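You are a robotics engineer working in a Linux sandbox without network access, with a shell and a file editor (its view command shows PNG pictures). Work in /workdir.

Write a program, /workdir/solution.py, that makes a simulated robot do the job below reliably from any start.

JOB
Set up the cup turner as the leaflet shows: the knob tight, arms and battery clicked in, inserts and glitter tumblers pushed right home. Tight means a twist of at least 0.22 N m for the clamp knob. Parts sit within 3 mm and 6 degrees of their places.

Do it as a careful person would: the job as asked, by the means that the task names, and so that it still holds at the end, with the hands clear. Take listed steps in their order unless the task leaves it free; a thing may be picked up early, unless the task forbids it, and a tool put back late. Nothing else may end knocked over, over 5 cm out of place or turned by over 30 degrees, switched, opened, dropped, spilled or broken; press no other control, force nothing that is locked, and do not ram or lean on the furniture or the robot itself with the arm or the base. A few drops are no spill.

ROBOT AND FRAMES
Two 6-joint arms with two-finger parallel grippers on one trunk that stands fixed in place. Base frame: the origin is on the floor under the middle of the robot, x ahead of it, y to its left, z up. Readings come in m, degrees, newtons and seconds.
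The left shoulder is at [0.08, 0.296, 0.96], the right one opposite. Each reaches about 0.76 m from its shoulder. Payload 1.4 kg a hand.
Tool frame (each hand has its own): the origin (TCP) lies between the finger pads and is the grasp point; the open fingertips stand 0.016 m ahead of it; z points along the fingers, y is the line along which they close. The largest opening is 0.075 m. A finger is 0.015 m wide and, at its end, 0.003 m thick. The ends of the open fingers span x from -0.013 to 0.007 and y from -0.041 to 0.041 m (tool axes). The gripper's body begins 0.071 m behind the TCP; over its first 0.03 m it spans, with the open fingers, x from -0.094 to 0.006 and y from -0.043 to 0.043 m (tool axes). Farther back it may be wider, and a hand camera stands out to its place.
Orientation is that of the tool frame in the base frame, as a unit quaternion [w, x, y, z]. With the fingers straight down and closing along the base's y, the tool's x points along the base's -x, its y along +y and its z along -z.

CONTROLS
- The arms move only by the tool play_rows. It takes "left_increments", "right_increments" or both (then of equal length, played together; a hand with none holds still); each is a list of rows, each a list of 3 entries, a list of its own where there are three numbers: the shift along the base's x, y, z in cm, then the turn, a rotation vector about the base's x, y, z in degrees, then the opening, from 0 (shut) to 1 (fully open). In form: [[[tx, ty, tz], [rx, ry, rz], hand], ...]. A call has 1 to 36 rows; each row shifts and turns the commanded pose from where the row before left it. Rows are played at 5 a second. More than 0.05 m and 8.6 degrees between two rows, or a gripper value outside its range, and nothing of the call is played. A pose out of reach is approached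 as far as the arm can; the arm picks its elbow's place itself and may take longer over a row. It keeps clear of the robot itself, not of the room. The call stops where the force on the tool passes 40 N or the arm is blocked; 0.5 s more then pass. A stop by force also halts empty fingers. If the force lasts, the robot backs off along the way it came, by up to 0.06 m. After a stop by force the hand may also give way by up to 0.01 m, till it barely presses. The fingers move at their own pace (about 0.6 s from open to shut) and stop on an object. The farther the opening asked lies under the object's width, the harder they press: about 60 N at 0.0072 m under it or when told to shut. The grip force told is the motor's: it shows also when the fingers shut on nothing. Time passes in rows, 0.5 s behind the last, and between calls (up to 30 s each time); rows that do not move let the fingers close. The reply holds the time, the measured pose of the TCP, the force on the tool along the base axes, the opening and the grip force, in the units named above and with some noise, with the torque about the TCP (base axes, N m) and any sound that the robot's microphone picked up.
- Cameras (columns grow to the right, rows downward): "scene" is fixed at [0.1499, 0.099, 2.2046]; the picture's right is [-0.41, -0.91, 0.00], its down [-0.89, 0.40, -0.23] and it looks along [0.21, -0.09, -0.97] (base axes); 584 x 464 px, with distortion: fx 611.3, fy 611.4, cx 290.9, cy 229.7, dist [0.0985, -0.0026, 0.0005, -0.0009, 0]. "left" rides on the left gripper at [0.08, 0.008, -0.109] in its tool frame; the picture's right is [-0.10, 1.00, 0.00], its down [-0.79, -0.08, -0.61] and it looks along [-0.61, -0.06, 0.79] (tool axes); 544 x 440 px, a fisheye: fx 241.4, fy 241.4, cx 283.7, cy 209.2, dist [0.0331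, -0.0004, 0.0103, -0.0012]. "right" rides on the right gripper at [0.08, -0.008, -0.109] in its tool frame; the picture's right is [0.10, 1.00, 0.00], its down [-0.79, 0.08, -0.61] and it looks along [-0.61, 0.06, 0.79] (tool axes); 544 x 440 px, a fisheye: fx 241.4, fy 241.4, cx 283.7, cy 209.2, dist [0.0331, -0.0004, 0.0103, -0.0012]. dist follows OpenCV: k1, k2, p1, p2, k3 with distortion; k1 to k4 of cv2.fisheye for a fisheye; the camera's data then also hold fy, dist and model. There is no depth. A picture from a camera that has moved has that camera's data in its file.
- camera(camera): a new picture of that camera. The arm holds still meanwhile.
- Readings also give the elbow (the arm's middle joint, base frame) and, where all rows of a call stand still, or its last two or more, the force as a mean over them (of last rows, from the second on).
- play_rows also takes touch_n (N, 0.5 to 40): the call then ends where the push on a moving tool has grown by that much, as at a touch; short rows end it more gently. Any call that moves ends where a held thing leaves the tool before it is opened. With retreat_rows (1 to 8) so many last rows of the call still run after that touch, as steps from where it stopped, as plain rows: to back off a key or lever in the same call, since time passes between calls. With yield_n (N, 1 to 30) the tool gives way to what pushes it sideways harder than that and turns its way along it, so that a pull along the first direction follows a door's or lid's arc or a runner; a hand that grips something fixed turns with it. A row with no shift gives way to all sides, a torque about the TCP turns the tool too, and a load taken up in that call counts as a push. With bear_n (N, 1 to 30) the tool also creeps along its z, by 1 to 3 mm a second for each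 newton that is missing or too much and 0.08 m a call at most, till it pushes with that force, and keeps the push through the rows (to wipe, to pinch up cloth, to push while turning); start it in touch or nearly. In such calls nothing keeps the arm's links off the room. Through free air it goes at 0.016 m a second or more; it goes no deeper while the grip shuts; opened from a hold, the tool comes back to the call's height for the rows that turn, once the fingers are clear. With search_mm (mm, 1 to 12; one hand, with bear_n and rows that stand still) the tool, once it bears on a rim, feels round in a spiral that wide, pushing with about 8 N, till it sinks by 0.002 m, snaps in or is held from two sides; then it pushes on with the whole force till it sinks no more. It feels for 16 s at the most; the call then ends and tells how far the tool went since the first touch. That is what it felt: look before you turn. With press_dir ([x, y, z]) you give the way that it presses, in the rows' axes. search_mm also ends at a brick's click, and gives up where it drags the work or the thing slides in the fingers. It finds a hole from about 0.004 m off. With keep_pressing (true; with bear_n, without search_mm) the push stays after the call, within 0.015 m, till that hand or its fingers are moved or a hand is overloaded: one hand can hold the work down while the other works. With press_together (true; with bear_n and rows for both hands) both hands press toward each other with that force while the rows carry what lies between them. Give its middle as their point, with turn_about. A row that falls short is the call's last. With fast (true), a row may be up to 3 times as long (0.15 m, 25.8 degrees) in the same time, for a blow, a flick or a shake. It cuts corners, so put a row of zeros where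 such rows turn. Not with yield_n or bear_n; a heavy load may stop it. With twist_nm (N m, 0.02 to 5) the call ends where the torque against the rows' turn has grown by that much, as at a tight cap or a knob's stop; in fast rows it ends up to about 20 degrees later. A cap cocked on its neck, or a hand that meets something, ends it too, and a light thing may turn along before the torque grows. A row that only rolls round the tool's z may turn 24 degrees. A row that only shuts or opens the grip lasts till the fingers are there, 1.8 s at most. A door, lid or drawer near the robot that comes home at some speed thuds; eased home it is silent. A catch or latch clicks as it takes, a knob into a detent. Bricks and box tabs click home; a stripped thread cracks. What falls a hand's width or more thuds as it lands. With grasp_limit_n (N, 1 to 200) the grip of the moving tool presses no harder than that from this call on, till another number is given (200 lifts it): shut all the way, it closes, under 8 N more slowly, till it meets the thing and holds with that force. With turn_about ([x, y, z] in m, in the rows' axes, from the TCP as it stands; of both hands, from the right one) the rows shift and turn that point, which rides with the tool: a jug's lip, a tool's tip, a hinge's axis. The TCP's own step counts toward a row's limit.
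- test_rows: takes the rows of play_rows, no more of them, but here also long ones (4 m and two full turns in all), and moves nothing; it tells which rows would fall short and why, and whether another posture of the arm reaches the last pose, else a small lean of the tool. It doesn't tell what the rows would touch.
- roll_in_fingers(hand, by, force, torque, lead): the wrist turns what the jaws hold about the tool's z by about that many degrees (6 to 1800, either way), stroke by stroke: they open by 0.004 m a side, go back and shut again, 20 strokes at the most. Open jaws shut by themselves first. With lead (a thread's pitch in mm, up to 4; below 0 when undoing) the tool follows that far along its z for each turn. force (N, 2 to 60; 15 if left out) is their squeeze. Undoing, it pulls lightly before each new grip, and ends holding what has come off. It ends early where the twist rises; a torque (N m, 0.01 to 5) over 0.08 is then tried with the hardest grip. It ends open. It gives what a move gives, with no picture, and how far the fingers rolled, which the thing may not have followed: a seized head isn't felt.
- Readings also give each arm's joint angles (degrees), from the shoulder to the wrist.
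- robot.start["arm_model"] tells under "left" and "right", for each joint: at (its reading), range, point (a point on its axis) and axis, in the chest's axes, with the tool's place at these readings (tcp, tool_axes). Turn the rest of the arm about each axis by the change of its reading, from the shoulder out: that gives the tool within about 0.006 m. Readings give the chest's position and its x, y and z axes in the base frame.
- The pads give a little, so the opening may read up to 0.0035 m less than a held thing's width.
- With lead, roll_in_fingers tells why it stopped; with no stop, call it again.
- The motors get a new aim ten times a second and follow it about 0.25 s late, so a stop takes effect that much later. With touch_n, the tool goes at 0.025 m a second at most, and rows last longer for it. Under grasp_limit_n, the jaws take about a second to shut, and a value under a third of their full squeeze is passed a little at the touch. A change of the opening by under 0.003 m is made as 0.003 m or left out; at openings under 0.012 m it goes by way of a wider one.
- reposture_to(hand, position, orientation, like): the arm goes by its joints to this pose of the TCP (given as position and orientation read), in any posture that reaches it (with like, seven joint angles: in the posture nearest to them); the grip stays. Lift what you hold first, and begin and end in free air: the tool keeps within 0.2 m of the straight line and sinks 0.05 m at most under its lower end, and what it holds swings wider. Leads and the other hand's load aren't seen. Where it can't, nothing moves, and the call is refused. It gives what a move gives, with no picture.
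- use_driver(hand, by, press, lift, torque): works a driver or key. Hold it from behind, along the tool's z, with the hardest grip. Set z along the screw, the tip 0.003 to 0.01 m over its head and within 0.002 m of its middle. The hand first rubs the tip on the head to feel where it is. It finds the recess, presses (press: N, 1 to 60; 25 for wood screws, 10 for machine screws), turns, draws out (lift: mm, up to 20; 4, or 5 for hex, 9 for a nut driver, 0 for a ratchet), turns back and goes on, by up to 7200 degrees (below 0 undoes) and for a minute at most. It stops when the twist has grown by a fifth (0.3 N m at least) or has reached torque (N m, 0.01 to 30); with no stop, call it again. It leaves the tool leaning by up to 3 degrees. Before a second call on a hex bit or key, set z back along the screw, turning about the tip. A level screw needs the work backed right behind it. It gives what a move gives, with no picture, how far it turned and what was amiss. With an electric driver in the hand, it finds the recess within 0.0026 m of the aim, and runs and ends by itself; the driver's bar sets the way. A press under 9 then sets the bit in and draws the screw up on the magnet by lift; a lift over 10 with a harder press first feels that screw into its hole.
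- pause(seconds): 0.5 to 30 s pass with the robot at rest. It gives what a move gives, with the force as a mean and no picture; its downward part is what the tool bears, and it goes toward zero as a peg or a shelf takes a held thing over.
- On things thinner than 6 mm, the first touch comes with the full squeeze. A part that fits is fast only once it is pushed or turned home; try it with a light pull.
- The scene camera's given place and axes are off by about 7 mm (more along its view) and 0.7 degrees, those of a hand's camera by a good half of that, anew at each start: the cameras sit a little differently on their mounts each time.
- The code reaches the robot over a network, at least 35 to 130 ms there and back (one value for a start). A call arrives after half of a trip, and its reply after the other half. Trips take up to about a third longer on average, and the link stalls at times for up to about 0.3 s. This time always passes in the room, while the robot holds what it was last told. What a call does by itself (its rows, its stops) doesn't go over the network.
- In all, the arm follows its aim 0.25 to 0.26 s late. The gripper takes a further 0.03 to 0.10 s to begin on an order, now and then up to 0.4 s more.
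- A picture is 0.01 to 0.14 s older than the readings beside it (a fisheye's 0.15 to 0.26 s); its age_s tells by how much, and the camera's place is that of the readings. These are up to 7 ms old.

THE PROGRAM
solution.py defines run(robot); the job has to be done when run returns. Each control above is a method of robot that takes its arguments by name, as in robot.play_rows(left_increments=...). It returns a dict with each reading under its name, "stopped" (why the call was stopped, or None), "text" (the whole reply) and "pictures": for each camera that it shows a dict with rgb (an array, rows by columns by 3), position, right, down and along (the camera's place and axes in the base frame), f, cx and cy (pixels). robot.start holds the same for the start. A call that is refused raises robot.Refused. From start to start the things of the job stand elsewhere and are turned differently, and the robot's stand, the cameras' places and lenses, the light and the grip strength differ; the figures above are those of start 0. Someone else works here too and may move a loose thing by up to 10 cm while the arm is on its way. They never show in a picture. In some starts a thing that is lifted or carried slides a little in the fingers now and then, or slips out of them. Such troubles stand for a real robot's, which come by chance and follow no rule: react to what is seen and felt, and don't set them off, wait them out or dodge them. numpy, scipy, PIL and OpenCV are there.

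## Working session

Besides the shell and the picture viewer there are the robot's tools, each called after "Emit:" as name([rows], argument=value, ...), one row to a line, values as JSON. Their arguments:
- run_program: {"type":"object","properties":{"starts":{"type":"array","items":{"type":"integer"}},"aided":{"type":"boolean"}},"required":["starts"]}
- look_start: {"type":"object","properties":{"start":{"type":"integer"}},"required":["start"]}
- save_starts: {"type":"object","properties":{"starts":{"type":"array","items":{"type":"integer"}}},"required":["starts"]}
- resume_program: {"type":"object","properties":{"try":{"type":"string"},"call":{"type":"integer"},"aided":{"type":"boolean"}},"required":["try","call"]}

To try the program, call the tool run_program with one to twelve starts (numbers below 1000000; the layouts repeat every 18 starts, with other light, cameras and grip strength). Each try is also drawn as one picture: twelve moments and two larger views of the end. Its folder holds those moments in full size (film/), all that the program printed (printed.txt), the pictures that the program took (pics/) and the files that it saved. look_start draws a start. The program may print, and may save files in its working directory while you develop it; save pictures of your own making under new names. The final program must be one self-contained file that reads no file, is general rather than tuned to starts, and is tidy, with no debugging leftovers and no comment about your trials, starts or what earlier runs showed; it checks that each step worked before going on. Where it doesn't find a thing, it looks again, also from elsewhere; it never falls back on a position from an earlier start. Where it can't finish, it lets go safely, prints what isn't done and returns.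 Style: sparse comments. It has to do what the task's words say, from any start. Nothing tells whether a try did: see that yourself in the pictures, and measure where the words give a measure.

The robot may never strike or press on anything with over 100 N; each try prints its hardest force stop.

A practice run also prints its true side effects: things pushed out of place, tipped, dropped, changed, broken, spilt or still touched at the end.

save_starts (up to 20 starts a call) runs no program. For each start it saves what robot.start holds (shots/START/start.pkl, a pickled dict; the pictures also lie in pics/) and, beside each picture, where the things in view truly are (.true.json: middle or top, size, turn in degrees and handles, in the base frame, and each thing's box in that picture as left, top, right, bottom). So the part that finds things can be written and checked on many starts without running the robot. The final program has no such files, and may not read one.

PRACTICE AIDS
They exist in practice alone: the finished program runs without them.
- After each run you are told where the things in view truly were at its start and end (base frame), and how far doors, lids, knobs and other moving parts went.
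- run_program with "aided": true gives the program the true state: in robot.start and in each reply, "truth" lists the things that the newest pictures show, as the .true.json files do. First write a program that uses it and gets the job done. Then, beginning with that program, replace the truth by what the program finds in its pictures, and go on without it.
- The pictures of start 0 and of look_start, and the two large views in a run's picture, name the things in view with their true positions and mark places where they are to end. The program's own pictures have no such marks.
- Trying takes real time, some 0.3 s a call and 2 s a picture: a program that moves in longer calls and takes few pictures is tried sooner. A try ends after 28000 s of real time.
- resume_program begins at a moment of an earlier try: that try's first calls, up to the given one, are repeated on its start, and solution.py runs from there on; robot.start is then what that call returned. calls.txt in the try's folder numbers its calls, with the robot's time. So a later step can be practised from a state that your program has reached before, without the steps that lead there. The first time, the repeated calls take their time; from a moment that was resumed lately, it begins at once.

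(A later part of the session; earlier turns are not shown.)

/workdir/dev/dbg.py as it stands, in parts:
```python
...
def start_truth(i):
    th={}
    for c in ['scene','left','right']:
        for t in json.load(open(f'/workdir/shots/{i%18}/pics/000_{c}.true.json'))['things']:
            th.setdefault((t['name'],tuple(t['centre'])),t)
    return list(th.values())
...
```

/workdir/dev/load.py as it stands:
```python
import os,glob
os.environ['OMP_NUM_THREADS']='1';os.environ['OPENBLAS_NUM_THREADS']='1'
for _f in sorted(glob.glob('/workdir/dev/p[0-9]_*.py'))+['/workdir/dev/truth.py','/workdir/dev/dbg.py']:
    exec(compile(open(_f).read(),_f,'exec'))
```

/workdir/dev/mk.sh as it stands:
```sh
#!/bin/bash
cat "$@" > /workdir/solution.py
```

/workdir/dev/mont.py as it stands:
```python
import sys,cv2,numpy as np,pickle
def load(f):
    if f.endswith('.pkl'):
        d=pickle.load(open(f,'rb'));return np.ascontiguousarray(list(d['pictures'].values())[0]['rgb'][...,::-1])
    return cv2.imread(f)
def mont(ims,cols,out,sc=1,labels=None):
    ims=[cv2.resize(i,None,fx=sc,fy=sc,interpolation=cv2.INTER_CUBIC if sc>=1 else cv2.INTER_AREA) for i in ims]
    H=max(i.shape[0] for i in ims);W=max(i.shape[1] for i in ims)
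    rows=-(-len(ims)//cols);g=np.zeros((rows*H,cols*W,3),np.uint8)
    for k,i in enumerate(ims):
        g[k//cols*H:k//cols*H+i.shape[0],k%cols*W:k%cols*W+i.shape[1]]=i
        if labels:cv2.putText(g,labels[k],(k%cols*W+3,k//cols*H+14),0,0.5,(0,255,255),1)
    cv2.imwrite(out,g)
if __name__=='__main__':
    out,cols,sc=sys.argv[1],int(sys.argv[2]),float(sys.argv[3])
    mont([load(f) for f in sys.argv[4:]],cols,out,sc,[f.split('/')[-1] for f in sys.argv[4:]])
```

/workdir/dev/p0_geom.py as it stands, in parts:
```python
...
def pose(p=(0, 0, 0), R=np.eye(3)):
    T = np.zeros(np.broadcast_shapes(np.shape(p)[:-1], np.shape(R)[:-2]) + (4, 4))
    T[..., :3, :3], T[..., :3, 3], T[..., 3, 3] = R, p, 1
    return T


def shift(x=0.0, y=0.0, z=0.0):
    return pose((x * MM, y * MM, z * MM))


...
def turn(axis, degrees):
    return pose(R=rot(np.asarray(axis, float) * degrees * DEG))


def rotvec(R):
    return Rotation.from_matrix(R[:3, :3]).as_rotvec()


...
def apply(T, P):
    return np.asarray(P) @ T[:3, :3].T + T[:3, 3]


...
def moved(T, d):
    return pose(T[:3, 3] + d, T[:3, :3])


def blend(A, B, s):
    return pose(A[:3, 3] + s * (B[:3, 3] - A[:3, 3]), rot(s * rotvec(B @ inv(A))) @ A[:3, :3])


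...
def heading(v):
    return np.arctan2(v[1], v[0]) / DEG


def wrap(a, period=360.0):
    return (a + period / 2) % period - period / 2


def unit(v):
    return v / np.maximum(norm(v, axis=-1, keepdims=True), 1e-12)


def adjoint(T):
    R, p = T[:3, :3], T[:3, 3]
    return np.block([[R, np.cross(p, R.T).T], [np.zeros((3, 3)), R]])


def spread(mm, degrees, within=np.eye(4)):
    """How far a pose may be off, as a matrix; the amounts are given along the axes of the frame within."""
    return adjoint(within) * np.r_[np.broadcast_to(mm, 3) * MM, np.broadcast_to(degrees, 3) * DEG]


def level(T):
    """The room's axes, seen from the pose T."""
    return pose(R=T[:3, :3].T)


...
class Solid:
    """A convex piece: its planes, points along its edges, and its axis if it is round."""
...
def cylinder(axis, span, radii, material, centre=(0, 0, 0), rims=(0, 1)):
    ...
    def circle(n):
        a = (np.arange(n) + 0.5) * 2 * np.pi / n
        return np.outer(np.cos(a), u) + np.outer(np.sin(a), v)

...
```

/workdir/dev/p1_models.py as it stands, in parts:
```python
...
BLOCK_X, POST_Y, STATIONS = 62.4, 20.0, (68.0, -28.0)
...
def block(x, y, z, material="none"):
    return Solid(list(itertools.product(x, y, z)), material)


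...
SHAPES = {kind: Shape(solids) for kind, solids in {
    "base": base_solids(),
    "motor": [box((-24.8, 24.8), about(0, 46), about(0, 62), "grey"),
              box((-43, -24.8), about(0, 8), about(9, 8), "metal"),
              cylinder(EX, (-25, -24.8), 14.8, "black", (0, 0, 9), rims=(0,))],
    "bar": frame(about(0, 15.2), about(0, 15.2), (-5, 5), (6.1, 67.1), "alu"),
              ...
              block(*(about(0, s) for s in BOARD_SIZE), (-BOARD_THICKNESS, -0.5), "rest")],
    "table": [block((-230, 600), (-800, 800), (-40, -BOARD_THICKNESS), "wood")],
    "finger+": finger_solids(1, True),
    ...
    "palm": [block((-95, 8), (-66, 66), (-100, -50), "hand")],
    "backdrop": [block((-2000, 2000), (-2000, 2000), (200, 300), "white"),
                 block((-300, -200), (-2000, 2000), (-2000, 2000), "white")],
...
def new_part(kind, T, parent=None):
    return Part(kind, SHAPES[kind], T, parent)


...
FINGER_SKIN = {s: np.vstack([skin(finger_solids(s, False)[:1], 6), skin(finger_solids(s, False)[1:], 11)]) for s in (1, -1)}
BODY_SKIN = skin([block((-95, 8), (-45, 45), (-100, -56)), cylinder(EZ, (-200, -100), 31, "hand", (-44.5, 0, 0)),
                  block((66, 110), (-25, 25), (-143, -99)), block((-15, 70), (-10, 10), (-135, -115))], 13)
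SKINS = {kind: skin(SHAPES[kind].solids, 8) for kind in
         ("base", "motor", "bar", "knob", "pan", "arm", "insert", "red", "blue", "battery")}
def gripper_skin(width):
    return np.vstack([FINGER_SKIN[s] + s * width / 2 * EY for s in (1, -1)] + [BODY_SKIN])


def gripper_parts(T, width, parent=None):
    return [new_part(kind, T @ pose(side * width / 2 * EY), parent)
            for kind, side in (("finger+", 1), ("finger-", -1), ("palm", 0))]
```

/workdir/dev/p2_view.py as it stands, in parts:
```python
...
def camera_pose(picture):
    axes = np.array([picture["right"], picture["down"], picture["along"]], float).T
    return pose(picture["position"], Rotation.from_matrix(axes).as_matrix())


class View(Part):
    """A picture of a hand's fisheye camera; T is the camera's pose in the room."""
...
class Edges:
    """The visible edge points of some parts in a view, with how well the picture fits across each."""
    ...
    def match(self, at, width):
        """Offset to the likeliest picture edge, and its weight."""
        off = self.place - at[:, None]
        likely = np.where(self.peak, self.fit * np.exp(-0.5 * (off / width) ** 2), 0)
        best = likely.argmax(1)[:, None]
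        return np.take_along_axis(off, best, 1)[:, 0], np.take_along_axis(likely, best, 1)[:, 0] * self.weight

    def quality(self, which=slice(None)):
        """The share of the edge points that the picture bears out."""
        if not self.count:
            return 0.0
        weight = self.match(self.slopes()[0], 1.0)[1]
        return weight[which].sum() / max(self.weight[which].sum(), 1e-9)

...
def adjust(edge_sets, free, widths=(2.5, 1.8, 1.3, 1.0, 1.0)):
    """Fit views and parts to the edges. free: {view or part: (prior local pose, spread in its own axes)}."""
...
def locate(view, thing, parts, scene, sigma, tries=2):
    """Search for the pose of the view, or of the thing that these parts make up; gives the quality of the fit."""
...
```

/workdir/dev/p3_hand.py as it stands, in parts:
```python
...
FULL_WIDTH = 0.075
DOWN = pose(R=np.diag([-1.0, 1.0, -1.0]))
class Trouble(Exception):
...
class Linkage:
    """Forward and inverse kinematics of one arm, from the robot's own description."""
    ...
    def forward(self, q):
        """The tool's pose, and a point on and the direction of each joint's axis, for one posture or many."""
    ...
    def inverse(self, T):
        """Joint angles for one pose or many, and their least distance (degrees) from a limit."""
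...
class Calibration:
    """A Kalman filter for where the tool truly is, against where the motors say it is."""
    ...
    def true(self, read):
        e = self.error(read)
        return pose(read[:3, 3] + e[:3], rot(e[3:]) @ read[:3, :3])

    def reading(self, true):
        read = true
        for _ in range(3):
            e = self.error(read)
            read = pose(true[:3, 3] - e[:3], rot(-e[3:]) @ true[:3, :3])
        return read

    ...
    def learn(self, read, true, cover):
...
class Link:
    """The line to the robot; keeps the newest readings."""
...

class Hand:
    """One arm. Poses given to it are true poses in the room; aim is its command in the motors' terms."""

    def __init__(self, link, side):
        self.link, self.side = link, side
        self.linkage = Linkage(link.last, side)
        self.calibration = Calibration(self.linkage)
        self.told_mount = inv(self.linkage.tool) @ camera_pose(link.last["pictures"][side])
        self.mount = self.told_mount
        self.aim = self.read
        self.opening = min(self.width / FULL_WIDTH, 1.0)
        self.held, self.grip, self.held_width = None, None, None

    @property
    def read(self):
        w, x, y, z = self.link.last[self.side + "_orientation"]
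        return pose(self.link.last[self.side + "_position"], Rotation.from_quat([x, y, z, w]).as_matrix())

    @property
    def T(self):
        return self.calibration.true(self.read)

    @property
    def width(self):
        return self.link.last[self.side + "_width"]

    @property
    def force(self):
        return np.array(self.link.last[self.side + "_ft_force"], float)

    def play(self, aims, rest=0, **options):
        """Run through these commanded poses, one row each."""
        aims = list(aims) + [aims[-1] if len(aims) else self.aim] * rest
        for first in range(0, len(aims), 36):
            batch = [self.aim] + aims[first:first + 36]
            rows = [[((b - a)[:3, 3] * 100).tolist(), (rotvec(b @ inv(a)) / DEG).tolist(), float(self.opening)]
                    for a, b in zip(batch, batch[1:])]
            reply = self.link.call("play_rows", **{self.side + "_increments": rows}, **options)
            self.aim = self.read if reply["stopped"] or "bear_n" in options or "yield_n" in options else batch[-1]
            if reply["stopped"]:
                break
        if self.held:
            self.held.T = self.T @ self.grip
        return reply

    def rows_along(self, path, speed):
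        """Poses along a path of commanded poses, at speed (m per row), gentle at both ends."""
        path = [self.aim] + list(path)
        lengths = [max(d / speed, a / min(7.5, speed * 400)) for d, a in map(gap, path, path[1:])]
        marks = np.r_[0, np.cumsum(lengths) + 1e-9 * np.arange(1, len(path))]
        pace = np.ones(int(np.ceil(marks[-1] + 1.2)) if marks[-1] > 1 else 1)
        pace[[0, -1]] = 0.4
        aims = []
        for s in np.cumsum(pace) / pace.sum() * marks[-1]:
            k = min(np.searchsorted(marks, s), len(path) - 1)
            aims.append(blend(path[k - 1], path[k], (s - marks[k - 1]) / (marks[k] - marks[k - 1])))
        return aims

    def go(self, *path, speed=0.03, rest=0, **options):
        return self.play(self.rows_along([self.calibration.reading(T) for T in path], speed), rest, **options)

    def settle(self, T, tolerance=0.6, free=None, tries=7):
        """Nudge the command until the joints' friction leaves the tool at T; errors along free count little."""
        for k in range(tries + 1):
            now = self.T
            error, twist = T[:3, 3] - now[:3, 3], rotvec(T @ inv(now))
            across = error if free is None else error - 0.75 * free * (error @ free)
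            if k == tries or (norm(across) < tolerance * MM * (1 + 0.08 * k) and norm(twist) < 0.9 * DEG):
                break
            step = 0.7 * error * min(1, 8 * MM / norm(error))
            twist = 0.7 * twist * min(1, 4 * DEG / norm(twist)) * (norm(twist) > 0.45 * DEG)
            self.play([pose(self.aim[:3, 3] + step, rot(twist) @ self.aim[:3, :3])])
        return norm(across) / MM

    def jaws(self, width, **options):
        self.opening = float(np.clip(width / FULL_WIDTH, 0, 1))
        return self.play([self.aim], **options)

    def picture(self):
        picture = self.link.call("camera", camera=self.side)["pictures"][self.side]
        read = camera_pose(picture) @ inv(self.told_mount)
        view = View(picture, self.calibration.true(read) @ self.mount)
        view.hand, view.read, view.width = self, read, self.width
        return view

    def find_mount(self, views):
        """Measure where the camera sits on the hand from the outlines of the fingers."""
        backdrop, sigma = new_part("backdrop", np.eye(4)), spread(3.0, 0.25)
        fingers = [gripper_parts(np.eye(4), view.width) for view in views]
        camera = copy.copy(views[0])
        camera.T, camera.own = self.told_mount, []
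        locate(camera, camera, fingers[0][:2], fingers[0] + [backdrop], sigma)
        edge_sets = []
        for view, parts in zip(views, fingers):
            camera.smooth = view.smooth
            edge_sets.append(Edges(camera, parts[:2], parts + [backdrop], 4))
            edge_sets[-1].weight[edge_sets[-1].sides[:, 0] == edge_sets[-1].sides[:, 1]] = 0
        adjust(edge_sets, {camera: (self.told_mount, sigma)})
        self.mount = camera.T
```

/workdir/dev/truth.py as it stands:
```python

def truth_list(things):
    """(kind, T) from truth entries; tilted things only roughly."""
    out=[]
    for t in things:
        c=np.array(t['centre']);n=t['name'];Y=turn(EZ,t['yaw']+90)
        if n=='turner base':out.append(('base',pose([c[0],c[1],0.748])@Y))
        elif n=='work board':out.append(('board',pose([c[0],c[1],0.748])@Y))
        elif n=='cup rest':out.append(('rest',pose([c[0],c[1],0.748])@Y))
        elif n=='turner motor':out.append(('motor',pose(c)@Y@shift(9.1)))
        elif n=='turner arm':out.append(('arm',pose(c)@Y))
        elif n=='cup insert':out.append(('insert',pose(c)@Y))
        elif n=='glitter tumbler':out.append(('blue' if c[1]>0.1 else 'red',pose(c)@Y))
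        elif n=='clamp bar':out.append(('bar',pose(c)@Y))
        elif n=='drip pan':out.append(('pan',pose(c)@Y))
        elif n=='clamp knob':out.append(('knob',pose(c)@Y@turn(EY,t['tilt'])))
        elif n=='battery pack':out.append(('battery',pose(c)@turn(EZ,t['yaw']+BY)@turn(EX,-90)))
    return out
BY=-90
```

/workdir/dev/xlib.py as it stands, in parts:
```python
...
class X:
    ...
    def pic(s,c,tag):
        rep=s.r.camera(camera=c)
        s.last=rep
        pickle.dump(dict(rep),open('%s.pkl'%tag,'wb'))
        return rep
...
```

```bash
cd /workdir; python3 - <<'E'
s=open('dev/p3_hand.py').read()
old=s[s.index('class Hand:'):]
new='''class Hand:
    """One arm. Poses given to it are true poses in the room; aim is its command in the motors' terms."""

    def __init__(self, link, side):
        self.link, self.side = link, side
        self.linkage = Linkage(link.last, side)
        self.calibration = Calibration(self.linkage)
        self.told_mount = inv(self.linkage.tool) @ camera_pose(link.last["pictures"][side])
        self.mount = self.told_mount
        self.update()
        self.aim = self.read
        self.opening = min(self.width / FULL_WIDTH, 1.0)
        self.held, self.held_width = None, None

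    def update(self):
        readings = self.link.last
        w, x, y, z = readings[self.side + "_orientation"]
        self.read = pose(readings[self.side + "_position"], Rotation.from_quat([x, y, z, w]).as_matrix())
        self.T = self.calibration.true(self.read)
        self.width = readings[self.side + "_width"]
        self.force = np.array(readings[self.side + "_ft_force"], float)

    def play(self, aims, rest=0, **options):
        """Run through these commanded poses, one row each."""
        aims = list(aims) + [aims[-1] if len(aims) else self.aim] * rest
        for first in range(0, len(aims), 36):
            batch = [self.aim] + aims[first:first + 36]
            rows = [[((b - a)[:3, 3] * 100).tolist(), (rotvec(b @ inv(a)) / DEG).tolist(), float(self.opening)]
                    for a, b in zip(batch, batch[1:])]
            reply = self.link.call("play_rows", **{self.side + "_increments": rows}, **options)
            self.update()
            self.aim = self.read if reply["stopped"] or "bear_n" in options or "yield_n" in options else batch[-1]
            if reply["stopped"]:
                break
        return reply

    def rows_along(self, path, speed):
        """Poses along a path of commanded poses, at speed (m per row), gentle at both ends."""
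        path = [self.aim] + list(path)
        lengths = [max(d / speed, a / min(7.5, speed * 400)) for d, a in map(gap, path, path[1:])]
        marks = np.r_[0, np.cumsum(lengths) + 1e-9 * np.arange(1, len(path))]
        pace = np.ones(int(np.ceil(marks[-1] + 1.2)) if marks[-1] > 1 else 1)
        pace[[0, -1]] = 0.4
        aims = []
        for s in np.cumsum(pace) / pace.sum() * marks[-1]:
            k = min(np.searchsorted(marks, s), len(path) - 1)
            aims.append(blend(path[k - 1], path[k], (s - marks[k - 1]) / (marks[k] - marks[k - 1])))
        return aims

    def go(self, *path, speed=0.03, rest=0, **options):
        return self.play(self.rows_along([self.calibration.reading(T) for T in path], speed), rest, **options)

    def step(self, by, speed=0.01, **options):
        """Shift the command, keeping whatever lead it has over the tool."""
        return self.play(self.rows_along([moved(self.aim, by)], speed), **options)

    def settle(self, T, tolerance=0.6, free=None, tries=7):
        """Nudge the command until the joints' friction leaves the tool at T; errors along free count little."""
        for k in range(tries + 1):
            error, twist = T[:3, 3] - self.T[:3, 3], rotvec(T @ inv(self.T))
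            across = error if free is None else error - 0.75 * free * (error @ free)
            if k == tries or (norm(across) < tolerance * MM * (1 + 0.08 * k) and norm(twist) < 0.9 * DEG):
                break
            step = 0.7 * error * min(1, 8 * MM / norm(error))
            twist = 0.7 * twist * min(1, 4 * DEG / norm(twist)) * (norm(twist) > 0.45 * DEG)
            self.play([pose(self.aim[:3, 3] + step, rot(twist) @ self.aim[:3, :3])])
        return norm(across) / MM

    def jaws(self, width, **options):
        self.opening = float(np.clip(width / FULL_WIDTH, 0, 1))
        return self.play([self.aim], **options)

    def picture(self):
        picture = self.link.call("camera", camera=self.side)["pictures"][self.side]
        read = camera_pose(picture) @ inv(self.told_mount)
        view = View(picture, self.calibration.true(read) @ self.mount)
        view.read, view.width = read, self.width
        view.own = gripper_parts(inv(self.mount), self.width, view)
        return view

    def find_mount(self, views):
        """Measure where the camera sits on the hand from the outlines of the fingers."""
        backdrop, sigma = new_part("backdrop", np.eye(4)), spread(3.0, 0.25)
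        fingers = [gripper_parts(np.eye(4), view.width) for view in views]
        camera = copy.copy(views[0])
        camera.T, camera.own = self.told_mount, []
        locate(camera, camera, fingers[0][:2], fingers[0] + [backdrop], sigma)
        edge_sets = []
        for view, parts in zip(views, fingers):
            camera.smooth = view.smooth
            edge_sets.append(Edges(camera, parts[:2], parts + [backdrop], 4))
            edge_sets[-1].weight[edge_sets[-1].sides[:, 0] == edge_sets[-1].sides[:, 1]] = 0
        adjust(edge_sets, {camera: (self.told_mount, sigma)})
        self.mount = camera.T

    def reaches(self, T):
        """Degrees to spare in the tightest joint, the elbow's stretch counted in; for one pose or many."""
        q, room = self.linkage.inverse(T)
        return np.minimum(room, q[..., 2] / DEG - 20)

    def bulk(self):
        return gripper_parts(self.T, self.width) + [new_part("wrist", self.T)] + [self.held] * bool(self.held)

    def skin(self):
        own = gripper_skin(max(self.width, self.opening * FULL_WIDTH))
        return np.vstack([own, apply(self.held.local, SKINS[self.held.kind])]) if self.held else own
'''
s=s.replace(old,new)
open('dev/p3_hand.py','w').write(s)

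s=open('dev/p1_models.py').read()
s=s.replace('''    "backdrop":''','''    "wrist": [cylinder(EZ, (-140, -100), 31, "hand", (-44.5, 0, 0)), cylinder(EZ, (-270, -140), 48, "hand", (-44.5, 0, 0)),
              block((66, 110), (-25, 25), (-143, -99), "hand"), block((-15, 70), (-10, 10), (-135, -115), "hand")],
    "leaflet": [Solid([(x, y, z) for y in (-280, 320) for x, z in ((205, -8), (400, -8), (290, 270), (400, 270))], "white")],
    "backdrop":''')
old=s[s.index('BODY_SKIN = '):s.index('SKINS = {kind')]
s=s.replace(old,'''BODY_SKIN = np.vstack([skin([block((-95, 8), (-45, 45), (-100, -56))], 13), skin(SHAPES["wrist"].solids, 18)])
''')
open('dev/p1_models.py','w').write(s)
E
cat > dev/p4_world.py <<'E'

# ---------------------------------------------------------------- the work place

def clearance(points, parts, most=0.03):
    """The least distance from the parts of each set of points (n, m, 3), up to most."""
    least = np.full(len(points), most)
    flat = points.reshape(-1, 3)
    low, high = flat.min(0) - most, flat.max(0) + most
    for part in parts:
        T = part.T
        corners = apply(T, part.shape.corners)
        a, b = corners.min(0), corners.max(0)
        if (a < high).all() and (b > low).all():
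            near = np.nonzero(((flat > a - most) & (flat < b + most)).all(1))[0]
            if len(near):
                np.minimum.at(least, near // points.shape[1], part.shape.distance(apply(inv(T), flat[near])))
    return least


def swept(poses, points):
    poses = np.asarray(poses)
    return points @ np.swapaxes(poses[:, :3, :3], 1, 2) + poses[:, None, :3, 3]


def line(A, B, step=0.015):
    distance, angle = gap(A, B)
    n = int(max(distance / step, angle / 6)) + 1
    return [blend(A, B, (k + 1) / n) for k in range(n)]


def resting(T, mm, degrees, tilt=0.15):
    """The spread of a thing that lies on something."""
    return spread((mm, mm, 0.15 + 0.6 * tilt), (tilt, tilt, degrees), level(T))


class World:
    """What the program believes about the table, kept up to date by the hands' pictures."""

    def __init__(self, robot):
        self.link = Link(robot)
        self.hands = [Hand(self.link, side) for side in ("left", "right")]
        self.board, self.base = None, None
        self.fixtures, self.parts = [], []

    def set_board(self, T):
        self.board = new_part("board", T)
        self.fixtures = [self.board, new_part("table", np.eye(4), self.board), new_part("leaflet", np.eye(4), self.board)]

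    def other(self, hand):
        return self.hands[1 - self.hands.index(hand)]

    def lying(self, but=()):
        return [part for part in self.parts if not isinstance(part.parent, Hand) and part not in but]

    def obstacles(self, hand, but=()):
        return self.fixtures + self.lying(but) + self.other(hand).bulk()

    def group(self, part):
        return [part] + [child for child in self.parts if child.parent is part]

    def look(self, hand, *sought):
        """Take a picture and fit the hand, the parts and what it holds to it; sought parts may be further off."""
        view = hand.picture()
        if hand.held:
            rider = new_part(hand.held.kind, inv(hand.mount) @ hand.held.local, view)
            view.own.append(rider)
        scene = self.fixtures[:2] + self.lying() + self.other(hand).bulk()
        doubt = adjoint(inv(hand.mount)) @ hand.calibration.doubt(view.read)
        free = {view: (view.local, doubt)}
        free.update({part: (part.local, part.slack) for part in self.lying()})
        unsure = [member for part in sought if norm(part.slack[:3]) > 4 * MM for member in self.group(part)]
        locate(view, view, [self.board] + self.lying(unsure), scene, doubt)
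        for part in sought:
            locate(view, part, self.group(part), scene, part.slack)
        edges = Edges(view, [self.board] + self.lying(), scene, 4)
        counts = np.bincount(edges.who, minlength=len(edges.parts))
        free = {thing: prior for thing, prior in free.items()
                if thing is view or sum(counts[edges.parts.index(p)] for p in self.group(thing)) >= 10}
        cover = adjust([edges], free, (2.0, 1.4, 1.0, 1.0))
        view.quality = edges.quality()
        view.seen = {part: (count, edges.quality(edges.who == k)) for k, (part, count) in enumerate(zip(edges.parts, counts))}
        for part in (thing for thing in free if thing is not view):
            floor = resting(part.T, 0.4, 0.3, 0.03) if part.parent is None else spread(0.15, 0.2)
            part.slack = np.linalg.cholesky(cover[part] + floor @ floor.T)
        carry = adjoint(hand.mount)
        hand.calibration.learn(view.read, view.T @ inv(hand.mount), carry @ cover[view] @ carry.T)
        hand.update()
        if hand.held:
            view.held_quality = locate(view, rider, [rider], scene, hand.held.slack)
            hand.held.local = hand.mount @ rider.local
        return view

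    def raised(self, hand, T, height):
        """T brought up to that height, and drawn towards the shoulder if need be."""
        T = moved(T, max(0, height - T[2, 3]) * EZ)
        inward = unit((hand.linkage.points[0] - T[:3, 3]) * (1, 1, 0))
        options = np.array([moved(T, inward * 0.015 * k) for k in range(12)])
        return options[np.argmax(hand.reaches(options) > 2)]

    def route(self, hand, goal, margin=0.02):
        """A free way to the goal: up, across by the joints, down."""
        start, points, obstacles = hand.T, hand.skin(), self.obstacles(hand)
        ends = clearance(swept([start, goal], points), obstacles) - 1.5 * MM
        for height in np.r_[0, np.arange(0.82, 1.07, 0.03)]:
            a, b = (self.raised(hand, T, height) if T[2, 3] < height else T for T in (start, goal))
            qa, qb = hand.linkage.inverse(np.array([a, b]))[0]
            n = int(np.abs(qb - qa).max() / (3 * DEG)) + 1
            across = hand.linkage.forward(qa + np.outer(np.arange(1, n + 1) / n, qb - qa))[0]
            path = np.array(line(start, a) + list(across[:-1]) + [b] + line(b, goal))
            away = [norm(path[:, :3, 3] - T[:3, 3], axis=1) for T in (start, goal)]
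            needed = np.minimum(margin, np.minimum(ends[0] + 0.1 * away[0], ends[1] + 0.1 * away[1]))
            if (hand.linkage.inverse(path)[1] > 0).all() and (clearance(swept(path, points), obstacles) > needed).all():
                return path
        return None

    def travel(self, hand, goal, speed=0.04):
        path = self.route(hand, goal)
        if path is None:
            raise Trouble("no free way for the %s hand" % hand.side)
        reply = hand.go(*path, speed=speed)
        if reply["stopped"] or gap(hand.T, goal)[0] > 0.025:
            raise Trouble("the %s hand was held up on its way" % hand.side)

    def park(self, hand):
        sign = np.sign(hand.linkage.points[0][1])
        goal = pose((0.22, sign * 0.50, 0.99)) @ turn(EZ, sign * 35) @ turn(EY, -10) @ DOWN
        if gap(hand.T, goal)[0] > 0.03:
            self.travel(hand, goal)
E
cat > dev/lab.py <<'E'

import pickle,time,sys
_f=open('log.txt','w')
np.set_printoptions(precision=1,suppress=True,linewidth=200)
def LOG(*a): print(*a,file=_f,flush=True)
def P6(T): return '[%s|%s]'%(' '.join('%.1f'%v for v in T[:3,3]*1e3),' '.join('%.1f'%v for v in rotvec(T)/DEG))
def render(view,parts,scene,sc=2):
    im=cv2.resize((view.rgb[...,::-1]*255).astype(np.uint8),None,fx=sc,fy=sc,interpolation=cv2.INTER_CUBIC)
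    e=Edges(view,parts,scene,4)
    if e.count:
        off,w=e.match(np.zeros(e.count),1.0)
        for (u,v),ww in zip(e.uv,w/np.maximum(e.weight,1e-6)):
            cv2.circle(im,(int(((u+.5)*sc-.5)*8),int(((v+.5)*sc-.5)*8)),6,(0,255,0) if ww>0.25 else (0,0,255),-1,cv2.LINE_AA,3)
    return np.ascontiguousarray(im[::-1,::-1])
_call=Link.call;_n=[0]
def call(self,name,**a):
    r=_call(self,name,**a);_n[0]+=1
    if name!='camera':
        h=a.get('hand') or ('left' if 'left_increments' in a else 'right')
        o={k:(np.round(v,2).tolist() if not isinstance(v,(bool,str)) else v) for k,v in a.items() if 'incr' not in k}
        txt=r.get('text','')
        extra={k:v for k,v in r.items() if k not in('text','truth','pictures','t','stopped','chest position','chest axes') and not k.startswith(('left_','right_','left j','right j'))}
        if h+'_position' in r:LOG('  #%d t%.0f'%(_n[0],r['t']),name[:4],h[0],len(a.get(h+'_increments',[])),o or '',np.array(r[h+'_position'])*1e3,'F',np.array(r[h+'_ft_force']),'M',r[h+'_torque'],'w%.1f g%.0f'%(r[h+'_width']*1e3,r[h+'_grip_force']),r['stopped'] or '',extra or '')
        if set(o)&{'bear_n','twist_nm','by'} or r['stopped']:LOG('     TEXT',[l for l in txt.split('\n') if not l.startswith(('left_','right_','chest','t:','left j','right j'))])
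    if r.get('truth'):self.truth=r['truth']
    return r
Link.call=call
_look=World.look
def look(self,hand,*sought):
    t0=time.process_time();before=hand.T;g=hand.held.local if hand.held else None;old={p:p.T for p in sought}
    view=_look(self,hand,*sought)
    LOG(' look #%d'%_n[0],hand.side,'q%.2f'%view.quality,'corr',P6(inv(before)@hand.T),' '.join('%s:%d/%.2f'%(p.kind,*v) for p,v in view.seen.items() if v[0]>=10),'cpu%.1f'%(time.process_time()-t0))
    for p in sought:LOG('   sought',p.kind,'moved',P6(inv(old[p])@p.T))
    if g is not None:LOG('   held q%.2f'%view.held_quality,'moved',P6(inv(g)@hand.held.local))
    cv2.imwrite('v%03d.jpg'%_n[0],render(view,[self.board]+self.lying()+view.own[:2]+view.own[3:],self.fixtures[:2]+self.lying()),[1,88])
    return view
World.look=look
def aided_world(robot):
    w=World(robot);seen={}
    def add(tr):
        for t in tr:seen.setdefault((t['name'],tuple(t['centre'])),t)
    add(robot.start['truth'])
    for hand in w.hands:
        views=[]
        T=pose((0.26,0.3*np.sign(hand.linkage.points[0][1]),1.0))@turn(EY,-15)@DOWN
        hand.go(T)
        for width in (0.075,0.045):
            hand.jaws(width,rest=2);views.append(hand.picture());add(w.link.truth)
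        hand.find_mount(views);LOG('mount',hand.side,P6(inv(hand.told_mount)@hand.mount))
    add(w.link.call('camera',camera='scene')['truth'])
    for kind,T in truth_list(seen.values()):
        if kind=='board':w.set_board(T)
        else:
            p=new_part(kind,T);p.slack=resting(T,1.0,1.0);w.parts.append(p)
    w.base=[p for p in w.parts if p.kind=='base'][0]
    LOG([p.kind for p in w.parts],w.board is not None)
    return w
def tool(p,yaw,tilt): return pose(p)@turn(EZ,yaw)@turn(EY,-tilt)@DOWN
E
cat > tmp/e5.py <<'E'

def run(robot):
    w=aided_world(robot);L,R=w.hands;base=w.base
    h=L
    w.park(R)
    for p,yaw,tilt in [((0.30,0.2,0.97),-20,15),((0.36,0.22,0.92),20,25),((0.36,0.1,0.95),-40,20)]:
        w.travel(h,tool(p,yaw,tilt));w.look(h)
    post=apply(base.T,np.array([BLOCK_X,POST_Y,88])*MM)
    yaw=wrap(heading(base.T[:3,0]),90)
    G=tool(post,yaw+ (0),0)
    h.opening=0.5
    w.travel(h,moved(G,0.055*EZ));w.look(h,base)
    post=apply(base.T,np.array([BLOCK_X,POST_Y,88])*MM);G=tool(post,wrap(heading(base.T[:3,0]),90),0)
    h.go(G,speed=0.015);h.settle(G,1.0);w.look(h,base);h.jaws(0,rest=3)
    h.step(0.012*EZ,speed=0.004,rest=3)
    w.link.call('pause',seconds=1);w.look(h)
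    c=pose(base.T[:3,3]);A=h.T
    path=[c@turn(EZ,-a)@inv(c)@A for a in range(5,91,5)]
    h.go(*path,speed=0.012);h.go(moved(path[-1],np.array([-0.03,-0.02,0])),speed=0.012)
    h.step(-0.02*EZ,speed=0.004,touch_n=5)
    h.jaws(0.04,rest=2);h.step(0.08*EZ)
E
dev/mk.sh dev/p[0-4]*.py dev/truth.py dev/lab.py tmp/e5.py
```

```text
(no output)
```

Emit:
run_program(starts=[11], aided=true)

```text
start 11: the program crashed; ended at 12 s after 12 calls; force stops 0; side effects: none; picture: runs/007_start11/film.png
truly, at the start (base frame, m): turner base middle [0.442, 0.114, 0.807], turned 89.0 degrees; turner motor middle [0.491, 0.277, 0.779], turned -90.0 degrees; drip pan middle [0.401, 0.505, 0.756], turned 5.0 degrees; cup insert middle [0.324, 0.37, 0.778], turned -90.0 degrees; glitter tumbler middle [0.435, -0.186, 0.783], turned -90.0 degrees; turner motor middle [0.475, -0.077, 0.779], turned 0.0 degrees; drip pan middle [0.589, -0.294, 0.755], turned 171.0 degrees; cup insert middle [0.324, -0.186, 0.778], turned -90.0 degrees; glitter tumbler middle [0.435, 0.37, 0.783], turned -90.0 degrees; clamp bar middle [0.25, 0.127, 0.753], turned 75.0 degrees; turner arm middle [0.337, 0.264, 0.76], turned -90.0 degrees; turner arm middle [0.338, -0.08, 0.76], turned -90.0 degrees; clamp knob middle [0.268, 0.014, 0.758], turned 61.0 degrees; battery pack middle [0.537, -0.108, 0.763], turned 27.0 degrees; cup rest middle [0.39, 0.37, 0.753], turned -90.0 degrees; work board middle [0.41, 0.092, 0.744], turned -90.0 degrees
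truly, at the end (base frame, m): turner base middle [0.442, 0.114, 0.807], turned 89.0 degrees; turner motor middle [0.491, 0.277, 0.779], turned -90.0 degrees; drip pan middle [0.401, 0.505, 0.756], turned 5.0 degrees; cup insert middle [0.324, 0.37, 0.778], turned -90.0 degrees; glitter tumbler middle [0.435, -0.186, 0.783], turned -90.0 degrees; turner motor middle [0.475, -0.077, 0.779], turned 0.0 degrees; drip pan middle [0.589, -0.294, 0.755], turned 171.0 degrees; cup insert middle [0.324, -0.186, 0.778], turned -90.0 degrees; glitter tumbler middle [0.435, 0.37, 0.783], turned -90.0 degrees; clamp bar middle [0.25, 0.127, 0.753], turned 75.0 degrees; turner arm middle [0.337, 0.264, 0.76], turned -90.0 degrees; turner arm middle [0.338, -0.08, 0.76], turned -90.0 degrees; clamp knob middle [0.268, 0.014, 0.758], turned 61.0 degrees; battery pack middle [0.537, -0.108, 0.763], turned 27.0 degrees; cup rest middle [0.39, 0.37, 0.753], turned -90.0 degrees; work board middle [0.41, 0.092, 0.744], turned -90.0 degrees
Traceback (most recent call last):
  File "solution.py", line 1036, in run
    w.park(R)
    ~~~~~~^^^
  File "solution.py", line 954, in park
    self.travel(hand, goal)
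    ~~~~~~~~~~~^^^^^^^^^^^^
  File "solution.py", line 948, in travel
    raise Trouble("the %s hand was held up on its way" % hand.side)
<run_path>.Trouble: the right hand was held up on its way
```

```bash
cd /workdir; ls runs/007_start11/film runs/007_start11/pics; python3 - <<'E'
import sys,glob;sys.path.insert(0,'dev')
from mont import *
fs=sorted(glob.glob('runs/007_start11/film/*'))
mont([load(f) for f in fs[-2:]]+[load(f)[::-1,::-1] for f in sorted(glob.glob('runs/007_start11/pics/*right.png'))[:2]],2,'tmp/a.png',1)
E
```

```text
runs/007_start11/film:
00_0s.png
01_0s.png
02_6s.png
03_6s.png
04_6s.png
05_6s.png
06_9s.png
07_9s.png
08_9s.png
09_9s.png
10_12s.png
11_12s.png

runs/007_start11/pics:
000_left.json
000_left.png
000_right.json
000_right.png
000_scene.json
000_scene.png
003_left.json
003_left.png
005_left.json
005_left.png
009_right.json
009_right.png
011_right.json
011_right.png
012_scene.json
012_scene.png
```

View /workdir/tmp/a.png

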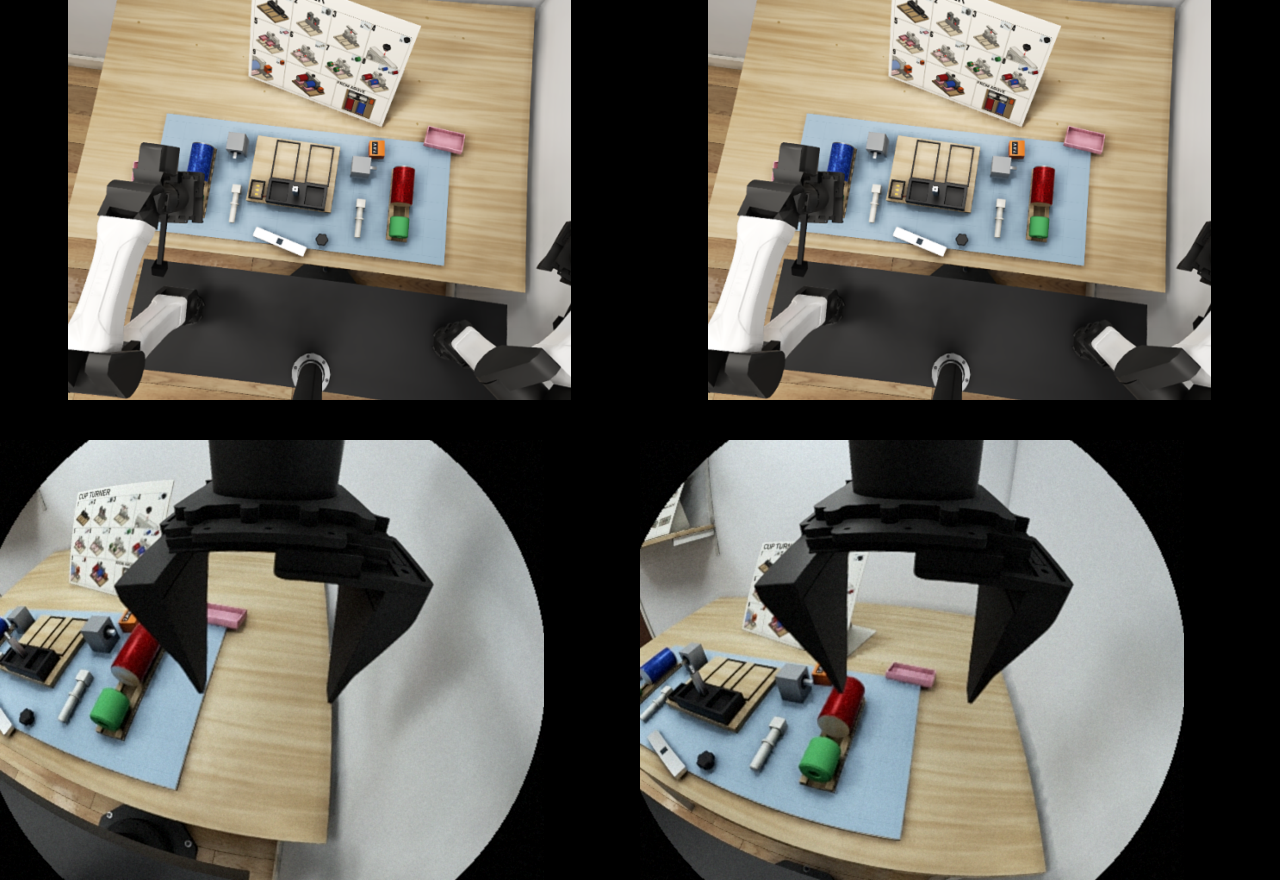

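```bash
cd /workdir; cat > tmp/rect.py <<'E'
exec(open('/workdir/dev/load.py').read())
ims=[]
for i in range(18):
    s=pickle.load(open(f'shots/{i}/start.pkl','rb'));pic=s['pictures']['scene']
    tl=truth_list(start_truth(i));B=[T for k,T in tl if k=='board']
    if B:B=B[0]
    else:
        a=[T for k,T in tl if k=='arm'];B=pose(np.mean([T[:3,3] for T in a],0)*(1,1,0)+(0,0,.748),a[0][:3,:3])@shift(73)
    X,Y=np.meshgrid(np.arange(0.55,-0.40,-0.005),np.arange(0.85,-0.85,-0.005),indexing='ij')
    P=apply(B,np.stack([X,Y,X*0-0.008],-1).reshape(-1,3));c=apply(inv(camera_pose(pic)),P)
    K=np.array([[pic['f'],0,pic['cx']],[0,pic.get('fy',pic['f']),pic['cy']],[0,0,1]])
    uv=cv2.projectPoints(c,np.zeros(3),np.zeros(3),K,np.array(pic.get('dist',[0]*5),float))[0].reshape(*X.shape,2).astype(np.float32)
    im=cv2.remap(pic['rgb'][...,::-1].copy(),uv[...,0],uv[...,1],1)
    for y in (-0.6,0.6):cv2.line(im,(int((0.85-y)/.005),0),(int((0.85-y)/.005),500),(0,0,255),1)
    for x in (0.205,-0.23):cv2.line(im,(0,int((0.55-x)/.005)),(500,int((0.55-x)/.005)),(0,0,255),1)
    ims.append(im)
mont(ims,5,'tmp/a.png',1.15,[str(i) for i in range(18)])
E
python3 tmp/rect.py
```

```text
(no output)
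```

View /workdir/tmp/a.png

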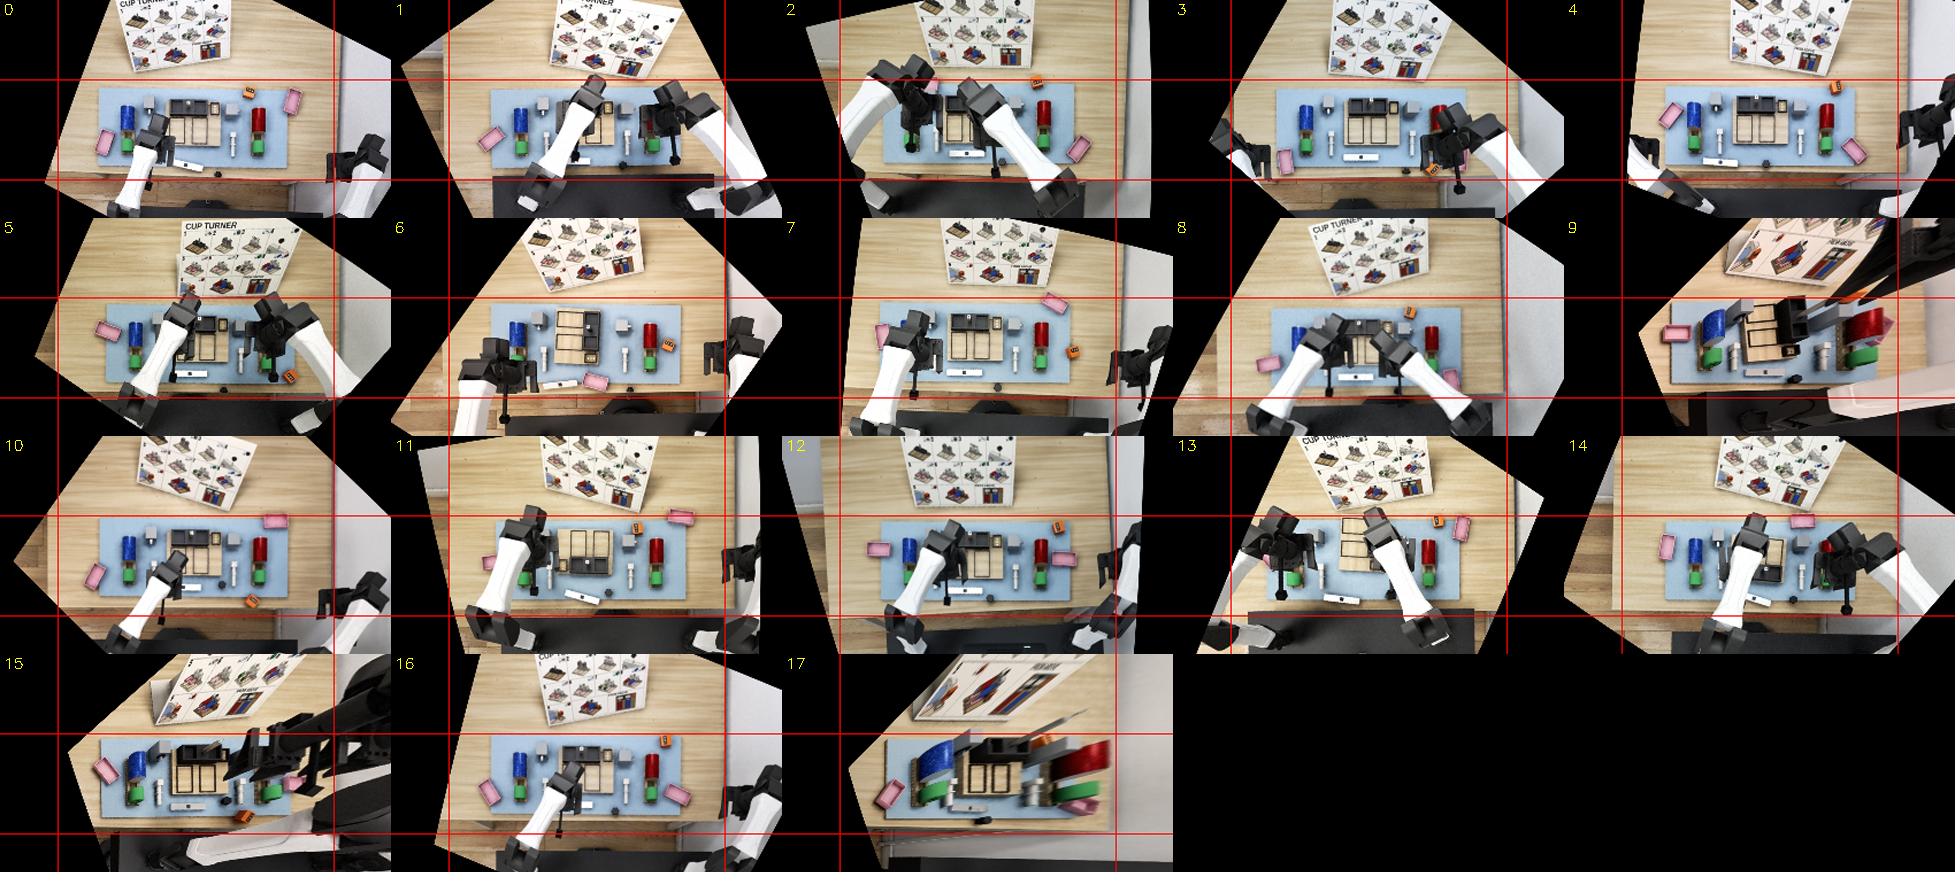

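```bash
cd /workdir; python3 - <<'E'
s=open('dev/p1_models.py').read()
old=s[s.index('    "leaflet":'):s.index('    "backdrop":')]
s=s.replace(old,'''    "leaflet": [Solid([(x, y, z) for y in (-290, 290) for x, z in ((205, -8), (400, -8), (290, 270), (400, 270))], "white")],
    "wall": [block((-600, 600), (-700, -605), (-50, 800))],
''').replace('"table": [block((-230, 600), (-800, 800)','"table": [block((-210, 600), (-610, 620)')
open('dev/p1_models.py','w').write(s)
s=open('dev/p4_world.py').read()
s=s.replace('''[self.board, new_part("table", np.eye(4), self.board), new_part("leaflet", np.eye(4), self.board)]''','''[self.board] + [new_part(kind, np.eye(4), self.board) for kind in ("table", "leaflet", "wall")]''')
old=s[s.index('        sign = np.sign(hand.linkage'):s.index('        if gap(hand.T, goal)[0] > 0.03')]
s=s.replace(old,'''        sign = np.sign(hand.linkage.points[0][1])
        y = np.clip(self.board.T[1, 3] + sign * 0.46, -0.42, 0.48)
        goal = pose((0.26, y, 1.0)) @ turn(EY, -10) @ DOWN
''')
open('dev/p4_world.py','w').write(s)
E
dev/mk.sh dev/p[0-4]*.py dev/truth.py dev/lab.py tmp/e5.py
```

```text
(no output)
```

Emit:
run_program(starts=[11], aided=true)

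```text
start 11: the program ran to its end; ended at 44 s after 32 calls; force stops 0; side effects: none; picture: runs/008_start11/film.png
truly, at the start (base frame, m): turner base middle [0.442, 0.114, 0.807], turned 89.0 degrees; turner motor middle [0.491, 0.277, 0.779], turned -90.0 degrees; drip pan middle [0.401, 0.505, 0.756], turned 5.0 degrees; cup insert middle [0.324, 0.37, 0.778], turned -90.0 degrees; glitter tumbler middle [0.435, -0.186, 0.783], turned -90.0 degrees; turner motor middle [0.475, -0.077, 0.779], turned 0.0 degrees; drip pan middle [0.589, -0.294, 0.755], turned 171.0 degrees; cup insert middle [0.324, -0.186, 0.778], turned -90.0 degrees; glitter tumbler middle [0.435, 0.37, 0.783], turned -90.0 degrees; clamp bar middle [0.25, 0.127, 0.753], turned 75.0 degrees; turner arm middle [0.337, 0.264, 0.76], turned -90.0 degrees; turner arm middle [0.338, -0.08, 0.76], turned -90.0 degrees; clamp knob middle [0.268, 0.014, 0.758], turned 61.0 degrees; battery pack middle [0.537, -0.108, 0.763], turned 27.0 degrees; cup rest middle [0.39, 0.37, 0.753], turned -90.0 degrees; work board middle [0.41, 0.092, 0.744], turned -90.0 degrees
truly, at the end (base frame, m): turner base middle [0.414, 0.095, 0.807], turned 0.0 degrees; turner motor middle [0.517, 0.278, 0.779], turned -56.0 degrees; drip pan middle [0.401, 0.505, 0.756], turned 5.0 degrees; cup insert middle [0.324, 0.37, 0.778], turned -90.0 degrees; glitter tumbler middle [0.435, -0.186, 0.783], turned -90.0 degrees; turner motor middle [0.475, -0.077, 0.779], turned 0.0 degrees; drip pan middle [0.589, -0.294, 0.755], turned 171.0 degrees; cup insert middle [0.324, -0.186, 0.778], turned -90.0 degrees; glitter tumbler middle [0.435, 0.37, 0.783], turned -90.0 degrees; clamp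 bar middle [0.25, 0.127, 0.753], turned 75.0 degrees; turner arm middle [0.338, 0.264, 0.76], turned -84.0 degrees; turner arm middle [0.338, -0.08, 0.76], turned -90.0 degrees; clamp knob middle [0.268, 0.014, 0.758], turned 61.0 degrees; battery pack middle [0.537, -0.108, 0.763], turned 27.0 degrees; work board middle [0.41, 0.092, 0.744], turned -90.0 degrees; cup rest middle [0.39, 0.37, 0.753], turned -90.0 degrees
```

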